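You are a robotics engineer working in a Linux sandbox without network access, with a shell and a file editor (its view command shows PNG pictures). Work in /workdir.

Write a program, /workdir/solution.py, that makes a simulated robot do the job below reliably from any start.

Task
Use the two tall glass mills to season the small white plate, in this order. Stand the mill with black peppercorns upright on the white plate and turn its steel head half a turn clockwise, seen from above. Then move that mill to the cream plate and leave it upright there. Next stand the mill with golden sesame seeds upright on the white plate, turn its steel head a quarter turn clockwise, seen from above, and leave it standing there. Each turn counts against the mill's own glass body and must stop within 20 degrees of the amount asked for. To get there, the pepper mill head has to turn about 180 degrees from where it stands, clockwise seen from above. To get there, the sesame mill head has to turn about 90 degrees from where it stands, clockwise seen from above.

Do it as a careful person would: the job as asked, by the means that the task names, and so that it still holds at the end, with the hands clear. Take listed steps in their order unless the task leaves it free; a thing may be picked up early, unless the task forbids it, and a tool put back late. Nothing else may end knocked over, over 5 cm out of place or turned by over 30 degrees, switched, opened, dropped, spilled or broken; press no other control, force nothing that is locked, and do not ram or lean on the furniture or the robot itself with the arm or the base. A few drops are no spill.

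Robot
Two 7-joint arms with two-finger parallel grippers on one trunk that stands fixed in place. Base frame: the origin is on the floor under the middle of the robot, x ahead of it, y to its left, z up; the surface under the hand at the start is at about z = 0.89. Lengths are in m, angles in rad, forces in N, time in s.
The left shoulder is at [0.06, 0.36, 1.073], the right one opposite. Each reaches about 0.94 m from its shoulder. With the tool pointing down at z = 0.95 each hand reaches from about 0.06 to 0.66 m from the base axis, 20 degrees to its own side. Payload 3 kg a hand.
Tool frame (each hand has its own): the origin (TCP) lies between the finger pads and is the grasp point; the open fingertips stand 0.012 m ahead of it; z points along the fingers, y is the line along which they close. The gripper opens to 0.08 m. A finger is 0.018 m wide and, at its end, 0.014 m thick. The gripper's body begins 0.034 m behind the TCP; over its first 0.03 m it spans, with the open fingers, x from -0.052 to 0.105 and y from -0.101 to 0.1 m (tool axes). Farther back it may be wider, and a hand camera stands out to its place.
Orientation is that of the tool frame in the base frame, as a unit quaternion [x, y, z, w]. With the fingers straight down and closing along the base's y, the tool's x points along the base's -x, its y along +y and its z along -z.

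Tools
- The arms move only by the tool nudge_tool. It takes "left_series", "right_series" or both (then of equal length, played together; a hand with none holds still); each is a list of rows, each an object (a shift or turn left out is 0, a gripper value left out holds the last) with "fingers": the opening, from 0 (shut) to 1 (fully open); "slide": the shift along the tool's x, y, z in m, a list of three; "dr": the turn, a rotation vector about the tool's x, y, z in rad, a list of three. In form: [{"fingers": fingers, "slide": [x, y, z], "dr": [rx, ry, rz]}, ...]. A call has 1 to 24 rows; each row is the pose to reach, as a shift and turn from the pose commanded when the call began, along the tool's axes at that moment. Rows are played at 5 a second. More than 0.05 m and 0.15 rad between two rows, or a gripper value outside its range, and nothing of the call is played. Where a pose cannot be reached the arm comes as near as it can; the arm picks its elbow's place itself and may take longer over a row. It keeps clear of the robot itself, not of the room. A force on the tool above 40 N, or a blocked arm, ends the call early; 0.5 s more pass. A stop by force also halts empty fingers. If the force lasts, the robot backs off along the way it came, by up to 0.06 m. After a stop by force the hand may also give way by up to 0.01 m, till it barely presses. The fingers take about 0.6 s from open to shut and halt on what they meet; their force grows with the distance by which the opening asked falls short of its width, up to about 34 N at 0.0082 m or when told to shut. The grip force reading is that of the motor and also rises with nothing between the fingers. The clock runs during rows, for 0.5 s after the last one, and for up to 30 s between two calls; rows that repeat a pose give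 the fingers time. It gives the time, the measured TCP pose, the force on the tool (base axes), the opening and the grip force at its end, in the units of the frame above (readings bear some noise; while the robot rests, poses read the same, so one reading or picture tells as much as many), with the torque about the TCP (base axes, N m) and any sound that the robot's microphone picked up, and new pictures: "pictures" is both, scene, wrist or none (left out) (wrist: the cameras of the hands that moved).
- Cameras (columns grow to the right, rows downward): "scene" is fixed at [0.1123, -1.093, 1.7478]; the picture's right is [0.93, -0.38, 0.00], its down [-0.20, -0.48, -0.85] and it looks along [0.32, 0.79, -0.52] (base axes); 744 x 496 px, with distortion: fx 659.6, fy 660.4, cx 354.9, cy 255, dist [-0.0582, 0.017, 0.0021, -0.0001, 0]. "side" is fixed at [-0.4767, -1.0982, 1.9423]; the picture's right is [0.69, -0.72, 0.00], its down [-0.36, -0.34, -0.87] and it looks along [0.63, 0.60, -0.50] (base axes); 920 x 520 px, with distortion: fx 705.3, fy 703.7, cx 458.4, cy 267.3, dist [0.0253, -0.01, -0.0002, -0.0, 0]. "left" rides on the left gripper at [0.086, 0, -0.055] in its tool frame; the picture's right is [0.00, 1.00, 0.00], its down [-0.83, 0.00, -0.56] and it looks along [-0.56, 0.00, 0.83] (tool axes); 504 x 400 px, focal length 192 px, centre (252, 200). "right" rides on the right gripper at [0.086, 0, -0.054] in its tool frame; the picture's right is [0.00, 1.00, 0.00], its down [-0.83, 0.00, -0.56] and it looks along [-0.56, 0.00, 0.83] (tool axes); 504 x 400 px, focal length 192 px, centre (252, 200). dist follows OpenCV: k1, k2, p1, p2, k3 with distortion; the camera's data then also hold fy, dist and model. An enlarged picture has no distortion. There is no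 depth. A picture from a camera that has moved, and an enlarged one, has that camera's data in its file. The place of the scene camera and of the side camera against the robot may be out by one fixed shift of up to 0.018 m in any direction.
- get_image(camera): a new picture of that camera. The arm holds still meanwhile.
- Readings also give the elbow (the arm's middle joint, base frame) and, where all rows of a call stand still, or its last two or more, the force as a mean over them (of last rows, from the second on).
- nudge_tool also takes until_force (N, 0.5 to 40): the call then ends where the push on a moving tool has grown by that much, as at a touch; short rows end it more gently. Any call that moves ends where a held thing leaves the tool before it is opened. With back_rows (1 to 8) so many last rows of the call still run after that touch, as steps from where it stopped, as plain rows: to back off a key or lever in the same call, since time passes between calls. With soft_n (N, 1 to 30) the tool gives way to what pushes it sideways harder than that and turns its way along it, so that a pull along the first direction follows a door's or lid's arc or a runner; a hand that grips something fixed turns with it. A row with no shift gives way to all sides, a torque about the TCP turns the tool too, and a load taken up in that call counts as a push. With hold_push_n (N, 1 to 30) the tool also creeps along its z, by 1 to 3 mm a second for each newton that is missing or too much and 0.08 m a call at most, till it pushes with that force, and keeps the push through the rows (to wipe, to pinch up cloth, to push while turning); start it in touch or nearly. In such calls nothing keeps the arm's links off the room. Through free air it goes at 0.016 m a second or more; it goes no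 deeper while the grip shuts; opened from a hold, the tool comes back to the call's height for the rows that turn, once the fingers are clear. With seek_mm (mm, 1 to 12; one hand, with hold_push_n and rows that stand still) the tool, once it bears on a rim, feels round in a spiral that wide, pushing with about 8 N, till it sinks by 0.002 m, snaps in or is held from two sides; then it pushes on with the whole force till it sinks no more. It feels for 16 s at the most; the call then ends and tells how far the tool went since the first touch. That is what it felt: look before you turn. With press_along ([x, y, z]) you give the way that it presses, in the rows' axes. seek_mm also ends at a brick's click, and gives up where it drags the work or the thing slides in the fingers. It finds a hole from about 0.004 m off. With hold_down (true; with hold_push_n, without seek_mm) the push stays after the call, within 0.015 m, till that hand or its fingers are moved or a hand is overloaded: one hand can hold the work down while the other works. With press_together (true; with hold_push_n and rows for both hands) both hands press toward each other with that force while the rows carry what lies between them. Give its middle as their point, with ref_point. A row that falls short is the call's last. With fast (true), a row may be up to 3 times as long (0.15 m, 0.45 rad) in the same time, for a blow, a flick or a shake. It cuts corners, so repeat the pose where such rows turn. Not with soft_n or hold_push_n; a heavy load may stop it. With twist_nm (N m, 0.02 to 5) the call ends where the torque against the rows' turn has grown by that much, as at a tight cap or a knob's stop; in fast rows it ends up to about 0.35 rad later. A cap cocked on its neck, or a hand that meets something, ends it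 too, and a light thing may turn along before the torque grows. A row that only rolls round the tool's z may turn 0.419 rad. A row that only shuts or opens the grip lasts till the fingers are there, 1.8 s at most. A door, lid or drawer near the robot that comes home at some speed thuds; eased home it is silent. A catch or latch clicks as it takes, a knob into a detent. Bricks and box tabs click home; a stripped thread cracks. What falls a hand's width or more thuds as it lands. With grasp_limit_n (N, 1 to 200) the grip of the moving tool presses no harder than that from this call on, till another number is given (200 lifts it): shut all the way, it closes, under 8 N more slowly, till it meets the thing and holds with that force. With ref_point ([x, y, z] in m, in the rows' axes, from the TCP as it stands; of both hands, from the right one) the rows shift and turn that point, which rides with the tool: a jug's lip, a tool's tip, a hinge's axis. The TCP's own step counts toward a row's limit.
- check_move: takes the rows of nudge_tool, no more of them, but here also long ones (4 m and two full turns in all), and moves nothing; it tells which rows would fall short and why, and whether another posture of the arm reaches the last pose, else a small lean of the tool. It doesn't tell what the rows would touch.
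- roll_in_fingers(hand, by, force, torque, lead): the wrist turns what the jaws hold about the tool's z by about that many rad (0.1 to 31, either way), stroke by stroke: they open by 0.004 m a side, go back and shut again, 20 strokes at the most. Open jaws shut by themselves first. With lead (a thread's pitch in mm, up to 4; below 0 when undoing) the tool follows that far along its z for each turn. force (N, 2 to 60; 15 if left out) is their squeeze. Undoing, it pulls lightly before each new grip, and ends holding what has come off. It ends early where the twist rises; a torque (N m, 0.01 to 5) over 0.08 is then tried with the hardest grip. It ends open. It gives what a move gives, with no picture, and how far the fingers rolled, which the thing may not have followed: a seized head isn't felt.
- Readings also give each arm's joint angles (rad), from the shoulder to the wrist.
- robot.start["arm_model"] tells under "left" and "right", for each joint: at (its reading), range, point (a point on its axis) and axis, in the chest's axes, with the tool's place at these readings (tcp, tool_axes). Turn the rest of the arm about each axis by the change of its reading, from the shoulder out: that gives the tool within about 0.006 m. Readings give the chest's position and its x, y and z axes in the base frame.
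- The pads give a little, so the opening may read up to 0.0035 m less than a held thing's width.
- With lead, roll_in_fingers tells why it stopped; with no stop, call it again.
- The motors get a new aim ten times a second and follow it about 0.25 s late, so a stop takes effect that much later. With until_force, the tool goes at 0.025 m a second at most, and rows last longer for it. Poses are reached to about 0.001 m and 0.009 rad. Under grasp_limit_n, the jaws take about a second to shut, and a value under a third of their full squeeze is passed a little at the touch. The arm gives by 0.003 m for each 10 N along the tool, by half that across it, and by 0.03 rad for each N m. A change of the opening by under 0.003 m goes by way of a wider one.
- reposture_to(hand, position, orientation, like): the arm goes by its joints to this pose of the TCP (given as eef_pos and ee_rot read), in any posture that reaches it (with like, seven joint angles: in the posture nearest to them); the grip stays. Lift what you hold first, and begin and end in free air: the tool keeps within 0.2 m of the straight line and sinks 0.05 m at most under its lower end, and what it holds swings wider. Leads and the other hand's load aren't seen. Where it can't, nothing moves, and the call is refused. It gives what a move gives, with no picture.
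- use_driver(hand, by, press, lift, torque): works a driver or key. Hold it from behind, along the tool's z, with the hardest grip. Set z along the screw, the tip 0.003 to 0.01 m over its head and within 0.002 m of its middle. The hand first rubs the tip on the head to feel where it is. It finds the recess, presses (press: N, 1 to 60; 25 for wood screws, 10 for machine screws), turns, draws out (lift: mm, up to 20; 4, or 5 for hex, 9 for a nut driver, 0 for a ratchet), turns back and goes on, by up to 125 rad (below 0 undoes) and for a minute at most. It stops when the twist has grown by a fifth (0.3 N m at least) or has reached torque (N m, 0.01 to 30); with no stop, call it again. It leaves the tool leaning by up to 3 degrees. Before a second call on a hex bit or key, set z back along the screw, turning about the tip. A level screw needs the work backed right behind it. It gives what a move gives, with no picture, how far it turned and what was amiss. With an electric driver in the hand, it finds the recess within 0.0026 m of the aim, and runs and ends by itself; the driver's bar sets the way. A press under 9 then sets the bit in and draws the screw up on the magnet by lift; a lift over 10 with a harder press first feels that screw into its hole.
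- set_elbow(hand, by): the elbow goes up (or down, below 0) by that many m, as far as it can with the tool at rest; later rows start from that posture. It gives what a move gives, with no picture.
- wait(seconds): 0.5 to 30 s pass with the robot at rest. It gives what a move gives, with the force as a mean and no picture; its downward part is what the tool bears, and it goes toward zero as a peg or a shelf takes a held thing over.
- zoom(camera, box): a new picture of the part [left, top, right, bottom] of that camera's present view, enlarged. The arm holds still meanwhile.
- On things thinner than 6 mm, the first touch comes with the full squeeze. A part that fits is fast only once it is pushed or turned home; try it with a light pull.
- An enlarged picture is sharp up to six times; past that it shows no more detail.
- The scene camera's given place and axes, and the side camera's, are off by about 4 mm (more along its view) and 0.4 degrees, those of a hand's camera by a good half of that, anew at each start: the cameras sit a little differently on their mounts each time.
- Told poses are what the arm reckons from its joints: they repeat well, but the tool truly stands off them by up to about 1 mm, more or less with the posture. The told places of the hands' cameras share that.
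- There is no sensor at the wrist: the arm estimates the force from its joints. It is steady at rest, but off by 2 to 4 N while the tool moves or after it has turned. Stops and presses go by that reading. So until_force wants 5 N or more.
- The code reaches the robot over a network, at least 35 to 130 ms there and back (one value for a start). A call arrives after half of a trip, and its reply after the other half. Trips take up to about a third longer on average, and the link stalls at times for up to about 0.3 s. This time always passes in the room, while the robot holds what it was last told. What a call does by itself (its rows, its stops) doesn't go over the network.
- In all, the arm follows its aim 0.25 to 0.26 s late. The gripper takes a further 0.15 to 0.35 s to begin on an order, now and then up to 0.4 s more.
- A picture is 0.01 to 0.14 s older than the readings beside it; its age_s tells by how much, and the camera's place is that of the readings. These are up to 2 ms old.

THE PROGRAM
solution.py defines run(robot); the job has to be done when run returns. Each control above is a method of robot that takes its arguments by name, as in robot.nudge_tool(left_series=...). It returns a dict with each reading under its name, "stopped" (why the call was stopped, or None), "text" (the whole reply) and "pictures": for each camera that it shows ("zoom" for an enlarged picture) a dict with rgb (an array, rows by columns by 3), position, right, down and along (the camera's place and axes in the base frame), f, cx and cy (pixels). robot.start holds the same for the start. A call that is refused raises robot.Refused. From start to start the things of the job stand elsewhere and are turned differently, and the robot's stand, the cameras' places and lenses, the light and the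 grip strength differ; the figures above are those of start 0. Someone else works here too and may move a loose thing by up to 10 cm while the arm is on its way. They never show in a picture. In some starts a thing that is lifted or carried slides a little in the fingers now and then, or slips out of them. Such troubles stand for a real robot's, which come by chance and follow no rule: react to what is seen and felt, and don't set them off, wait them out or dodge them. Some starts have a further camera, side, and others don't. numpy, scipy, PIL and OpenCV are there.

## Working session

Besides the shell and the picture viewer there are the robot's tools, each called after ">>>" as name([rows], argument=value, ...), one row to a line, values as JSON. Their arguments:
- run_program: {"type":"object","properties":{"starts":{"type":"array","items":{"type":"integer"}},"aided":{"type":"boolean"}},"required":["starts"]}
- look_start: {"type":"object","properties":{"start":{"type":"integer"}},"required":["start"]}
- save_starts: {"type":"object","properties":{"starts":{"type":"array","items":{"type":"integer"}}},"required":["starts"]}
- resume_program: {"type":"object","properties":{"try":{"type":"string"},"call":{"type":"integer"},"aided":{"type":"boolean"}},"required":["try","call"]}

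Start 0 reads:
time: 0.0
left_eef_pos: [0.3942, 0.1178, 1.4126]
left_ee_rot: [-0.001, 1.0, 0.0, 0.0]
left_contact_force: [0.0, 0.0, 0.0]
left_moment: [0.0, 0.0, 0.0]
left_width: 0.0801
left_grasp_force: 0.1
left_joint angles: [0.473, -0.26, 0.115, 1.443, 0.031, 1.955, 0.599]
left_elbow: [0.054, 0.352, 1.399]
right_eef_pos: [0.3807, -0.1538, 1.4169]
right_ee_rot: [0.0, 1.0, 0.0, 0.0]
right_contact_force: [0.0, 0.0, 0.0]
right_moment: [0.0, 0.0, 0.0]
right_width: 0.0801
right_grasp_force: 0.0
right_joint angles: [0.344, -0.347, 0.155, 1.511, 0.058, 1.972, 0.511]
right_elbow: [0.0257, -0.3581, 1.3979]
chest position: [0.0, -0.0001, 1.0729]
chest axes: [[1.0, -0.0002, 0.0], [0.0002, 1.0, 0.0], [0.0, 0.0, 1.0]]
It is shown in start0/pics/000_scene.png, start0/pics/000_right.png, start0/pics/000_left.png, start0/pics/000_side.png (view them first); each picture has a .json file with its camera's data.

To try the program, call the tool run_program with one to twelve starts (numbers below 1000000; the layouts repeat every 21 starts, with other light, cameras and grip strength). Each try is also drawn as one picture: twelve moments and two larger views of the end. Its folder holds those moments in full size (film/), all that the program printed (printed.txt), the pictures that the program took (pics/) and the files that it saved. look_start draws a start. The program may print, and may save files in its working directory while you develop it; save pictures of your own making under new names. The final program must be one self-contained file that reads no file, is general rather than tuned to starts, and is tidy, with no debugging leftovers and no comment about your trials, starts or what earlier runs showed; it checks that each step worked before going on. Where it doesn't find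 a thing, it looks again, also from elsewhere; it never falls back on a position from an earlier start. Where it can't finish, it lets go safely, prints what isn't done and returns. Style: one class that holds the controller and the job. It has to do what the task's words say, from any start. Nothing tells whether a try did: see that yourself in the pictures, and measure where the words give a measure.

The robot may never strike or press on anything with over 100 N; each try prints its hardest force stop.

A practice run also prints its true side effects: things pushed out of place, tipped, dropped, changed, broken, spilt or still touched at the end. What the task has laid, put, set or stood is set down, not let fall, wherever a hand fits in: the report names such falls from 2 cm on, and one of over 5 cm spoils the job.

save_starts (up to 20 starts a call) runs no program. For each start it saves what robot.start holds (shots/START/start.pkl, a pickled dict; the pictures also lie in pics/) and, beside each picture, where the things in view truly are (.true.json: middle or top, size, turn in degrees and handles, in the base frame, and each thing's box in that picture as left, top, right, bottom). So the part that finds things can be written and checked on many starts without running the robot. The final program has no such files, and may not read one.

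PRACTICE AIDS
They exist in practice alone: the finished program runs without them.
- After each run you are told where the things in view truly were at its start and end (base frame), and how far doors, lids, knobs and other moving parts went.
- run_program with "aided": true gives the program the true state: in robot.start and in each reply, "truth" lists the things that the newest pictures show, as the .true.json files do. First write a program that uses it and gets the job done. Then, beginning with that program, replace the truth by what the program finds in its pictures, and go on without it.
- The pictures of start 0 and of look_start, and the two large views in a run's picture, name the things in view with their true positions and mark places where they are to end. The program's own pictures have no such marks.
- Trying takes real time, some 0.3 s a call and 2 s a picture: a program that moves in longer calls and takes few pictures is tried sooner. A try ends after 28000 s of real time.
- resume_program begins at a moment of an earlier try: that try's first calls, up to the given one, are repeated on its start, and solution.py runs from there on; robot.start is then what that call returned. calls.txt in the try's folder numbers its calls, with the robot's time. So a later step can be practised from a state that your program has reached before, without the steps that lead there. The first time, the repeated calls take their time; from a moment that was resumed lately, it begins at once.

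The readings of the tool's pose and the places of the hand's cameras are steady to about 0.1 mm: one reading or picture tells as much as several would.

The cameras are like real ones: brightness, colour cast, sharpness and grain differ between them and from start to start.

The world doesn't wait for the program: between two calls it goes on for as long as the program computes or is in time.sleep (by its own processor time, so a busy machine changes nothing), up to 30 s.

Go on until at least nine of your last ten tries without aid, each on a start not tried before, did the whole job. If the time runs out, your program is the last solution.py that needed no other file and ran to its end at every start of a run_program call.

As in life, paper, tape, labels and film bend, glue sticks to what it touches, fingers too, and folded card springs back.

```bash
cd /workdir; ls -laR . | head -50; for f in start0/pics/*.json; do echo $f; cat $f; echo; done; nproc; free -g; python3 -V
```

```text
.:
total 16
drwxr-xr-x  4 agent agent 4096 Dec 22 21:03 .
drwxr-xr-x 22 root  root  4096 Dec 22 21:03 ..
drwxr-xr-x  2 agent agent 4096 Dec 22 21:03 pics
drwxr-xr-x  3 agent agent 4096 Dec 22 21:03 start0

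./pics:
total 8
drwxr-xr-x 2 agent agent 4096 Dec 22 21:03 .
drwxr-xr-x 4 agent agent 4096 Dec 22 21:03 ..

./start0:
total 12
drwxr-xr-x 3 agent agent 4096 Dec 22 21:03 .
drwxr-xr-x 4 agent agent 4096 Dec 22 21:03 ..
drwxr-xr-x 2 agent agent 4096 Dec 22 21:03 pics

./start0/pics:
total 2008
drwxr-xr-x 2 agent agent   4096 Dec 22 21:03 .
drwxr-xr-x 3 agent agent   4096 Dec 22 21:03 ..
-rw-r--r-- 1 agent agent    194 Jan  1  1970 000_left.json
-rw-r--r-- 1 agent agent 320803 Jan  1  1970 000_left.png
-rw-r--r-- 1 agent agent    194 Jan  1  1970 000_right.json
-rw-r--r-- 1 agent agent 345822 Jan  1  1970 000_right.png
-rw-r--r-- 1 agent agent    274 Jan  1  1970 000_scene.json
-rw-r--r-- 1 agent agent 608631 Jan  1  1970 000_scene.png
-rw-r--r-- 1 agent agent    275 Jan  1  1970 000_side.json
-rw-r--r-- 1 agent agent 749541 Jan  1  1970 000_side.png
start0/pics/000_left.json
{"position": [0.3085, 0.1167, 1.467], "right": [-0.0015, 1.0, 0.0002], "down": [0.8267, 0.0011, 0.5627], "along": [0.5627, 0.0011, -0.8267], "f": 191.8, "cx": 252.0, "cy": 200.0, "age_s": 0.038}
start0/pics/000_right.json
{"position": [0.2951, -0.153, 1.4716], "right": [-0.0005, 1.0, 0.0004], "down": [0.8264, 0.0001, 0.5632], "along": [0.5632, 0.0006, -0.8264], "f": 191.8, "cx": 252.0, "cy": 200.0, "age_s": 0.02}
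start0/pics/000_scene.json
{"position": [0.1123, -1.093, 1.7478], "right": [0.9266, -0.3759, 0.0], "down": [-0.1955, -0.4818, -0.8542], "along": [0.3211, 0.7915, -0.52], "f": 659.6, "cx": 354.9, "cy": 255.0, "fy": 660.4, "dist": [-0.0582, 0.017, 0.0021, -0.0001, 0], "model": "radial", "age_s": 0.026}
start0/pics/000_side.json
{"position": [-0.4767, -1.0982, 1.9423], "right": [0.6941, -0.7198, 0.0], "down": [-0.3564, -0.3437, -0.8688], "along": [0.6254, 0.6031, -0.4952], "f": 705.3, "cx": 458.4, "cy": 267.3, "fy": 703.7, "dist": [0.0253, -0.01, -0.0002, -0.0, 0], "model": "radial", "age_s": 0.045}
2
               total        used        free      shared  buff/cache   available
Mem:               3           0           3           0           0           3
Swap:              0           0           0
Python 3.13.15
```

View /workdir/start0/pics/000_scene.png

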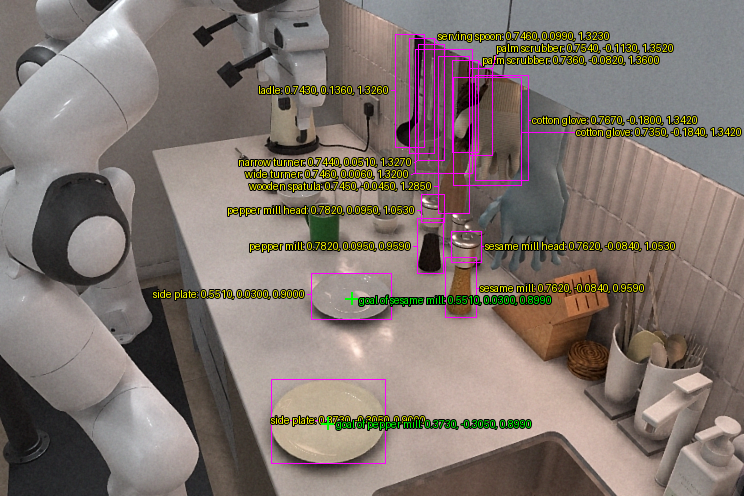

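View /workdir/start0/pics/000_right.png

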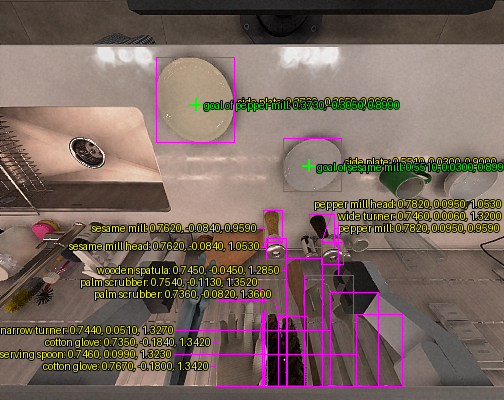

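View /workdir/start0/pics/000_left.png

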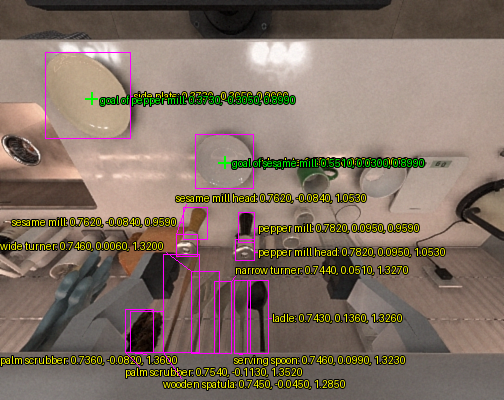

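View /workdir/start0/pics/000_side.png

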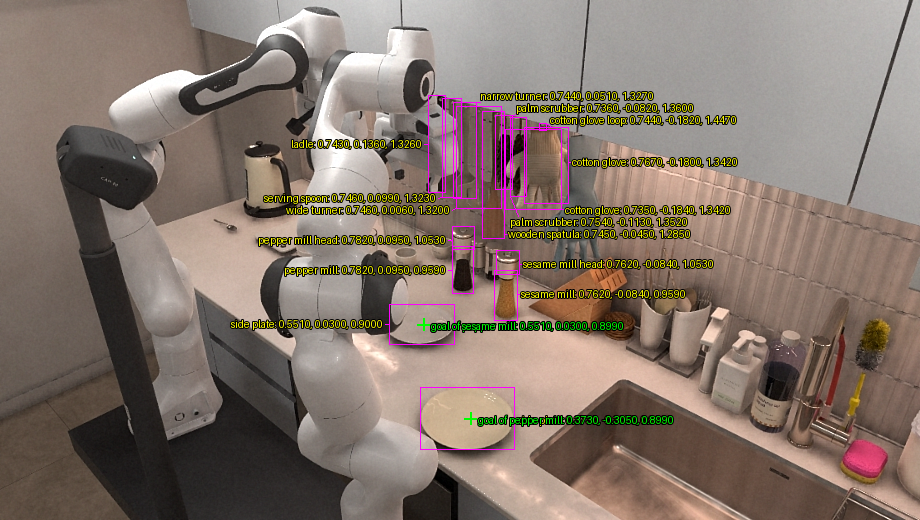

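>>> save_starts(starts=[0,1,2,3,4,5,6,7,8,9,10,11,12,13,14,15,16,17,18,19])

```text
shots/0: start.pkl, pics/000_scene.true.json, pics/000_right.true.json, pics/000_left.true.json, pics/000_side.true.json
shots/1: start.pkl, pics/000_scene.true.json, pics/000_right.true.json, pics/000_left.true.json, pics/000_side.true.json
shots/2: start.pkl, pics/000_scene.true.json, pics/000_right.true.json, pics/000_left.true.json, pics/000_side.true.json
shots/3: start.pkl, pics/000_scene.true.json, pics/000_right.true.json, pics/000_left.true.json, pics/000_side.true.json
shots/4: start.pkl, pics/000_scene.true.json, pics/000_right.true.json, pics/000_left.true.json, pics/000_side.true.json
shots/5: start.pkl, pics/000_scene.true.json, pics/000_right.true.json, pics/000_left.true.json, pics/000_side.true.json
shots/6: start.pkl, pics/000_scene.true.json, pics/000_right.true.json, pics/000_left.true.json, pics/000_side.true.json
shots/7: start.pkl, pics/000_scene.true.json, pics/000_right.true.json, pics/000_left.true.json, pics/000_side.true.json
shots/8: start.pkl, pics/000_scene.true.json, pics/000_right.true.json, pics/000_left.true.json, pics/000_side.true.json
shots/9: start.pkl, pics/000_scene.true.json, pics/000_right.true.json, pics/000_left.true.json, pics/000_side.true.json
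shots/10: start.pkl, pics/000_scene.true.json, pics/000_right.true.json, pics/000_left.true.json, pics/000_side.true.json
shots/11: start.pkl, pics/000_scene.true.json, pics/000_right.true.json, pics/000_left.true.json, pics/000_side.true.json
shots/12: start.pkl, pics/000_scene.true.json, pics/000_right.true.json, pics/000_left.true.json, pics/000_side.true.json
shots/13: start.pkl, pics/000_scene.true.json, pics/000_right.true.json, pics/000_left.true.json, pics/000_side.true.json
shots/14: start.pkl, pics/000_scene.true.json, pics/000_right.true.json, pics/000_left.true.json, pics/000_side.true.json
shots/15: start.pkl, pics/000_scene.true.json, pics/000_right.true.json, pics/000_left.true.json, pics/000_side.true.json
shots/16: start.pkl, pics/000_scene.true.json, pics/000_right.true.json, pics/000_left.true.json, pics/000_side.true.json
shots/17: start.pkl, pics/000_scene.true.json, pics/000_right.true.json, pics/000_left.true.json, pics/000_side.true.json
shots/18: start.pkl, pics/000_scene.true.json, pics/000_right.true.json, pics/000_left.true.json, pics/000_side.true.json
shots/19: start.pkl, pics/000_scene.true.json, pics/000_right.true.json, pics/000_left.true.json, pics/000_side.true.json
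```

>>> save_starts(starts=[20,21,22,23,24,25,26,27,28,29,30,31,32,33,34,35,36,37,38,39])

```text
shots/20: start.pkl, pics/000_scene.true.json, pics/000_right.true.json, pics/000_left.true.json, pics/000_side.true.json
shots/21: start.pkl, pics/000_scene.true.json, pics/000_right.true.json, pics/000_left.true.json, pics/000_side.true.json
shots/22: start.pkl, pics/000_scene.true.json, pics/000_right.true.json, pics/000_left.true.json, pics/000_side.true.json
shots/23: start.pkl, pics/000_scene.true.json, pics/000_right.true.json, pics/000_left.true.json, pics/000_side.true.json
shots/24: start.pkl, pics/000_scene.true.json, pics/000_right.true.json, pics/000_left.true.json, pics/000_side.true.json
shots/25: start.pkl, pics/000_scene.true.json, pics/000_right.true.json, pics/000_left.true.json, pics/000_side.true.json
shots/26: start.pkl, pics/000_scene.true.json, pics/000_right.true.json, pics/000_left.true.json, pics/000_side.true.json
shots/27: start.pkl, pics/000_scene.true.json, pics/000_right.true.json, pics/000_left.true.json, pics/000_side.true.json
shots/28: start.pkl, pics/000_scene.true.json, pics/000_right.true.json, pics/000_left.true.json, pics/000_side.true.json
shots/29: start.pkl, pics/000_scene.true.json, pics/000_right.true.json, pics/000_left.true.json, pics/000_side.true.json
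shots/30: start.pkl, pics/000_scene.true.json, pics/000_right.true.json, pics/000_left.true.json, pics/000_side.true.json
shots/31: start.pkl, pics/000_scene.true.json, pics/000_right.true.json, pics/000_left.true.json, pics/000_side.true.json
shots/32: start.pkl, pics/000_scene.true.json, pics/000_right.true.json, pics/000_left.true.json, pics/000_side.true.json
shots/33: start.pkl, pics/000_scene.true.json, pics/000_right.true.json, pics/000_left.true.json, pics/000_side.true.json
shots/34: start.pkl, pics/000_scene.true.json, pics/000_right.true.json, pics/000_left.true.json, pics/000_side.true.json
shots/35: start.pkl, pics/000_scene.true.json, pics/000_right.true.json, pics/000_left.true.json, pics/000_side.true.json
shots/36: start.pkl, pics/000_scene.true.json, pics/000_right.true.json, pics/000_left.true.json, pics/000_side.true.json
shots/37: start.pkl, pics/000_scene.true.json, pics/000_right.true.json, pics/000_left.true.json, pics/000_side.true.json
shots/38: start.pkl, pics/000_scene.true.json, pics/000_right.true.json, pics/000_left.true.json, pics/000_side.true.json
shots/39: start.pkl, pics/000_scene.true.json, pics/000_right.true.json, pics/000_left.true.json, pics/000_side.true.json
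```

```bash
cd /workdir; ls shots/0 shots/0/pics; cat shots/0/pics/000_scene.true.json; python3 -c "
import pickle,numpy as np
s=pickle.load(open('shots/0/start.pkl','rb'))
for k,v in s.items():
    if k=='pictures':
        for c,p in v.items(): print(c,{a:(b if a!='rgb' else b.shape) for a,b in p.items()})
    else: print(k,repr(v))
"; pip list 2>/dev/null
```

```text
shots/0:
pics
start.pkl

shots/0/pics:
000_left.json
000_left.png
000_left.true.json
000_right.json
000_right.png
000_right.true.json
000_scene.json
000_scene.png
000_scene.true.json
000_side.json
000_side.png
000_side.true.json
{"time_s": 0.0, "things": [{"name": "pepper mill", "centre": [0.782, 0.095, 0.959], "size": [0.061, 0.061, 0.139], "yaw": 119.0, "tilt": 0, "foot_top_z": [0.89, 1.029], "box": [417, 218, 443, 273]}, {"name": "side plate", "centre": [0.551, 0.03, 0.9], "size": [0.18, 0.177, 0.02], "yaw": 126.0, "tilt": 0, "foot_top_z": [0.89, 0.91], "box": [311, 273, 391, 319]}, {"name": "pepper mill head", "centre": [0.782, 0.095, 1.053], "handles": [[0.782, 0.095, 1.057]], "moves": "turns", "axis": [0.0, 0.0, 1.0], "pivot": [0.782, 0.095, 1.049], "now": 0.0, "shut_open": [0.0, 360.0], "box": [421, 194, 444, 222]}, {"name": "side plate", "centre": [0.373, -0.305, 0.9], "size": [0.2, 0.197, 0.02], "yaw": 174.0, "tilt": 0, "foot_top_z": [0.89, 0.91], "box": [271, 379, 385, 463]}, {"name": "sesame mill", "centre": [0.762, -0.084, 0.959], "size": [0.061, 0.061, 0.139], "yaw": 65.0, "tilt": 0, "foot_top_z": [0.89, 1.029], "box": [445, 257, 476, 317]}, {"name": "sesame mill head", "centre": [0.762, -0.084, 1.053], "handles": [[0.762, -0.084, 1.057]], "moves": "turns", "axis": [0.0, 0.0, 1.0], "pivot": [0.762, -0.084, 1.049], "now": 0.0, "shut_open": [0.0, 360.0], "box": [451, 231, 481, 262]}, {"name":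 "cotton glove", "centre": [0.735, -0.184, 1.342], "corners": [[0.775, -0.209, 1.366], [0.691, -0.134, 1.346], [0.681, -0.142, 1.335], [0.765, -0.227, 1.265]], "top_z": 1.437, "own_corners": [[0.681, -0.134, 1.339], [0.697, -0.165, 1.267], [0.772, -0.226, 1.265], [0.761, -0.197, 1.436]], "lies_open": 0.22, "box": [453, 77, 521, 185]}, {"name": "cotton glove loop", "centre": [0.744, -0.182, 1.447], "size": [0.018, 0.012, 0.024], "yaw": -91.0, "tilt": 0, "foot_top_z": [1.436, 1.459]}, {"name": "serving spoon", "centre": [0.746, 0.099, 1.323], "size": [0.058, 0.016, 0.262], "yaw": -38.0, "tilt": 0, "foot_top_z": [1.192, 1.454], "box": [409, 38, 434, 153]}, {"name": "ladle", "centre": [0.743, 0.136, 1.326], "size": [0.076, 0.034, 0.255], "yaw": -38.0, "tilt": 0, "foot_top_z": [1.199, 1.454], "box": [395, 34, 424, 147]}, {"name": "palm scrubber", "centre": [0.736, -0.082, 1.36], "size": [0.042, 0.031, 0.179], "yaw": -150.0, "tilt": 0, "foot_top_z": [1.27, 1.449], "box": [452, 60, 478, 152]}, {"name": "narrow turner", "centre": [0.744, 0.051, 1.327], "size": [0.062, 0.009, 0.252], "yaw": -38.0, "tilt": 0, "foot_top_z": [1.201, 1.453], "box": [418, 44, 444, 160]}, {"name": "palm scrubber", "centre": [0.754, -0.113, 1.352], "size": [0.042, 0.031, 0.194], "yaw": -150.0, "tilt": 0, "foot_top_z": [1.255, 1.449], "box": [469, 68, 492, 155]}, {"name": "wide turner", "centre": [0.746, 0.006, 1.32], "size": [0.116, 0.008, 0.266], "yaw": -38.0, "tilt": 0, "foot_top_z": [1.187, 1.453], "box": [415, 49, 472, 173]}, {"name": "cotton glove", "centre": [0.767, -0.18, 1.342], "corners": [[0.821, -0.222, 1.335], [0.737, -0.137, 1.265], [0.727, -0.155, 1.366], [0.811, -0.231, 1.346]], "top_z": 1.437, "own_corners": [[0.73, -0.138, 1.265], [0.741, -0.167, 1.436], [0.821, -0.23, 1.339], [0.805, -0.199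, 1.267]], "lies_open": 0.23, "box": [475, 75, 528, 180]}, {"name": "wooden spatula", "centre": [0.745, -0.045, 1.285], "size": [0.055, 0.007, 0.335], "yaw": -38.0, "tilt": 0, "foot_top_z": [1.117, 1.452], "box": [438, 56, 469, 213]}]}stopped None
text 'time: 0.0\nleft_eef_pos: [0.3942, 0.1178, 1.4126]\nleft_ee_rot: [-0.001, 1.0, 0.0, 0.0]\nleft_contact_force: [0.0, 0.0, 0.0]\nleft_moment: [0.0, 0.0, 0.0]\nleft_width: 0.0801\nleft_grasp_force: 0.1\nleft_joint angles: [0.473, -0.26, 0.115, 1.443, 0.031, 1.955, 0.599]\nleft_elbow: [0.054, 0.352, 1.399]\nright_eef_pos: [0.3807, -0.1538, 1.4169]\nright_ee_rot: [0.0, 1.0, 0.0, 0.0]\nright_contact_force: [0.0, 0.0, 0.0]\nright_moment: [0.0, 0.0, 0.0]\nright_width: 0.0801\nright_grasp_force: 0.0\nright_joint angles: [0.344, -0.347, 0.155, 1.511, 0.058, 1.972, 0.511]\nright_elbow: [0.0257, -0.3581, 1.3979]\nchest position: [0.0, -0.0001, 1.0729]\nchest axes: [[1.0, -0.0002, 0.0], [0.0002, 1.0, 0.0], [0.0, 0.0, 1.0]]'
time 0.0
left_eef_pos [0.3942, 0.1178, 1.4126]
left_ee_rot [-0.001, 1.0, 0.0, 0.0]
left_contact_force [0.0, 0.0, 0.0]
left_moment [0.0, 0.0, 0.0]
left_width 0.0801
left_grasp_force 0.1
left_joint angles [0.473, -0.26, 0.115, 1.443, 0.031, 1.955, 0.599]
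left_elbow [0.054, 0.352, 1.399]
right_eef_pos [0.3807, -0.1538, 1.4169]
right_ee_rot [0.0, 1.0, 0.0, 0.0]
right_contact_force [0.0, 0.0, 0.0]
right_moment [0.0, 0.0, 0.0]
right_width 0.0801
right_grasp_force 0.0
right_joint angles [0.344, -0.347, 0.155, 1.511, 0.058, 1.972, 0.511]
right_elbow [0.0257, -0.3581, 1.3979]
chest position [0.0, -0.0001, 1.0729]
chest axes [[1.0, -0.0002, 0.0], [0.0002, 1.0, 0.0], [0.0, 0.0, 1.0]]
scene {'position': array([ 0.1123, -1.093 ,  1.7478]), 'right': array([ 0.9266, -0.3759,  0.    ]), 'down': array([-0.1955, -0.4818, -0.8542]), 'along': array([ 0.3211,  0.7915, -0.52  ]), 'f': 659.6, 'cx': 354.9, 'cy': 255.0, 'fy': 660.4, 'dist': array([-0.0582,  0.017 ,  0.0021, -0.0001,  0.    ]), 'model': 'radial', 'age_s': 0.026, 'rgb': (496, 744, 3)}
right {'position': array([ 0.2951, -0.153 ,  1.4716]), 'right': array([-5.e-04,  1.e+00,  4.e-04]), 'down': array([8.264e-01, 1.000e-04, 5.632e-01]), 'along': array([ 5.632e-01,  6.000e-04, -8.264e-01]), 'f': 191.8, 'cx': 252.0, 'cy': 200.0, 'age_s': 0.02, 'rgb': (400, 504, 3)}
left {'position': array([0.3085, 0.1167, 1.467 ]), 'right': array([-1.5e-03,  1.0e+00,  2.0e-04]), 'down': array([0.8267, 0.0011, 0.5627]), 'along': array([ 0.5627,  0.0011, -0.8267]), 'f': 191.8, 'cx': 252.0, 'cy': 200.0, 'age_s': 0.038, 'rgb': (400, 504, 3)}
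side {'position': array([-0.4767, -1.0982,  1.9423]), 'right': array([ 0.6941, -0.7198,  0.    ]), 'down': array([-0.3564, -0.3437, -0.8688]), 'along': array([ 0.6254,  0.6031, -0.4952]), 'f': 705.3, 'cx': 458.4, 'cy': 267.3, 'fy': 703.7, 'dist': array([ 0.0253, -0.01  , -0.0002, -0.    ,  0.    ]), 'model': 'radial', 'age_s': 0.045, 'rgb': (520, 920, 3)}
arm_model {'left': {'at': [0.47368, -0.25918, 0.11572, 1.44409, 0.03142, 1.95547, 0.599], 'range': [[-2.86234, 2.86234], [-1.72788, 1.72788], [-2.86234, 2.86234], [0.10472, 3.03687], [-2.86234, 2.86234], [-0.57596, 3.12414], [-3.64774, 2.07694]], 'point': [[0.06, 0.36, 0.0], [0.06, 0.36, 0.0], [-0.0121, 0.397, 0.3054], [0.0541, 0.3523, 0.3264], [0.3213, 0.1672, 0.5468], [0.3213, 0.1672, 0.5468], [0.3941, 0.1178, 0.4397]], 'axis': [[0.0, 0.0, -1.0], [0.4562, 0.8899, 0.0], [0.2281, -0.1169, -0.9666], [0.5525, 0.833, 0.0296], [-0.7664, 0.5217, -0.3747], [0.5626, 0.8268, 0.0004], [0.0002, -0.0006, 1.0]], 'slides': [False, False, False, False, False, False, False], 'tcp': [0.3941, 0.1178, 0.3397], 'tool_axes': [[-1.0, -0.0015, 0.0002], [-0.0015, 1.0, 0.0006], [-0.0002, 0.0006, -1.0]]}, 'right': {'at': [0.34366, -0.34784, 0.15533, 1.5118, 0.05794, 1.97257, 0.51173], 'range': [[-2.86234, 2.86234], [-1.72788, 1.72788], [-2.86234, 2.86234], [0.10472, 3.03687], [-2.86234, 2.86234], [-0.57596, 3.12414], [-3.64774, 2.07694]], 'point': [[0.06, -0.36, 0.0], [0.06, -0.36, 0.0], [-0.0414, -0.3963, 0.2971], [0.0264, -0.3584, 0.3249], [0.304, -0.197, 0.551], [0.304, -0.197, 0.551], [0.3807, -0.1537, 0.4441]], 'axis': [[0.0, 0.0, 1.0], [-0.3369, 0.9416, 0.0], [-0.3209, -0.1148, 0.9401], [-0.4697, 0.8812, -0.0527], [0.802, 0.451, 0.3916], [-0.4903, 0.8715, 0.0006], [0.0003, 0.0008, -1.0]], 'slides': [False, False, False, False, False, False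, False], 'tcp': [0.3807, -0.1537, 0.3441], 'tool_axes': [[-1.0, -0.0007, -0.0003], [-0.0007, 1.0, 0.0008], [0.0003, 0.0008, -1.0]]}}
```

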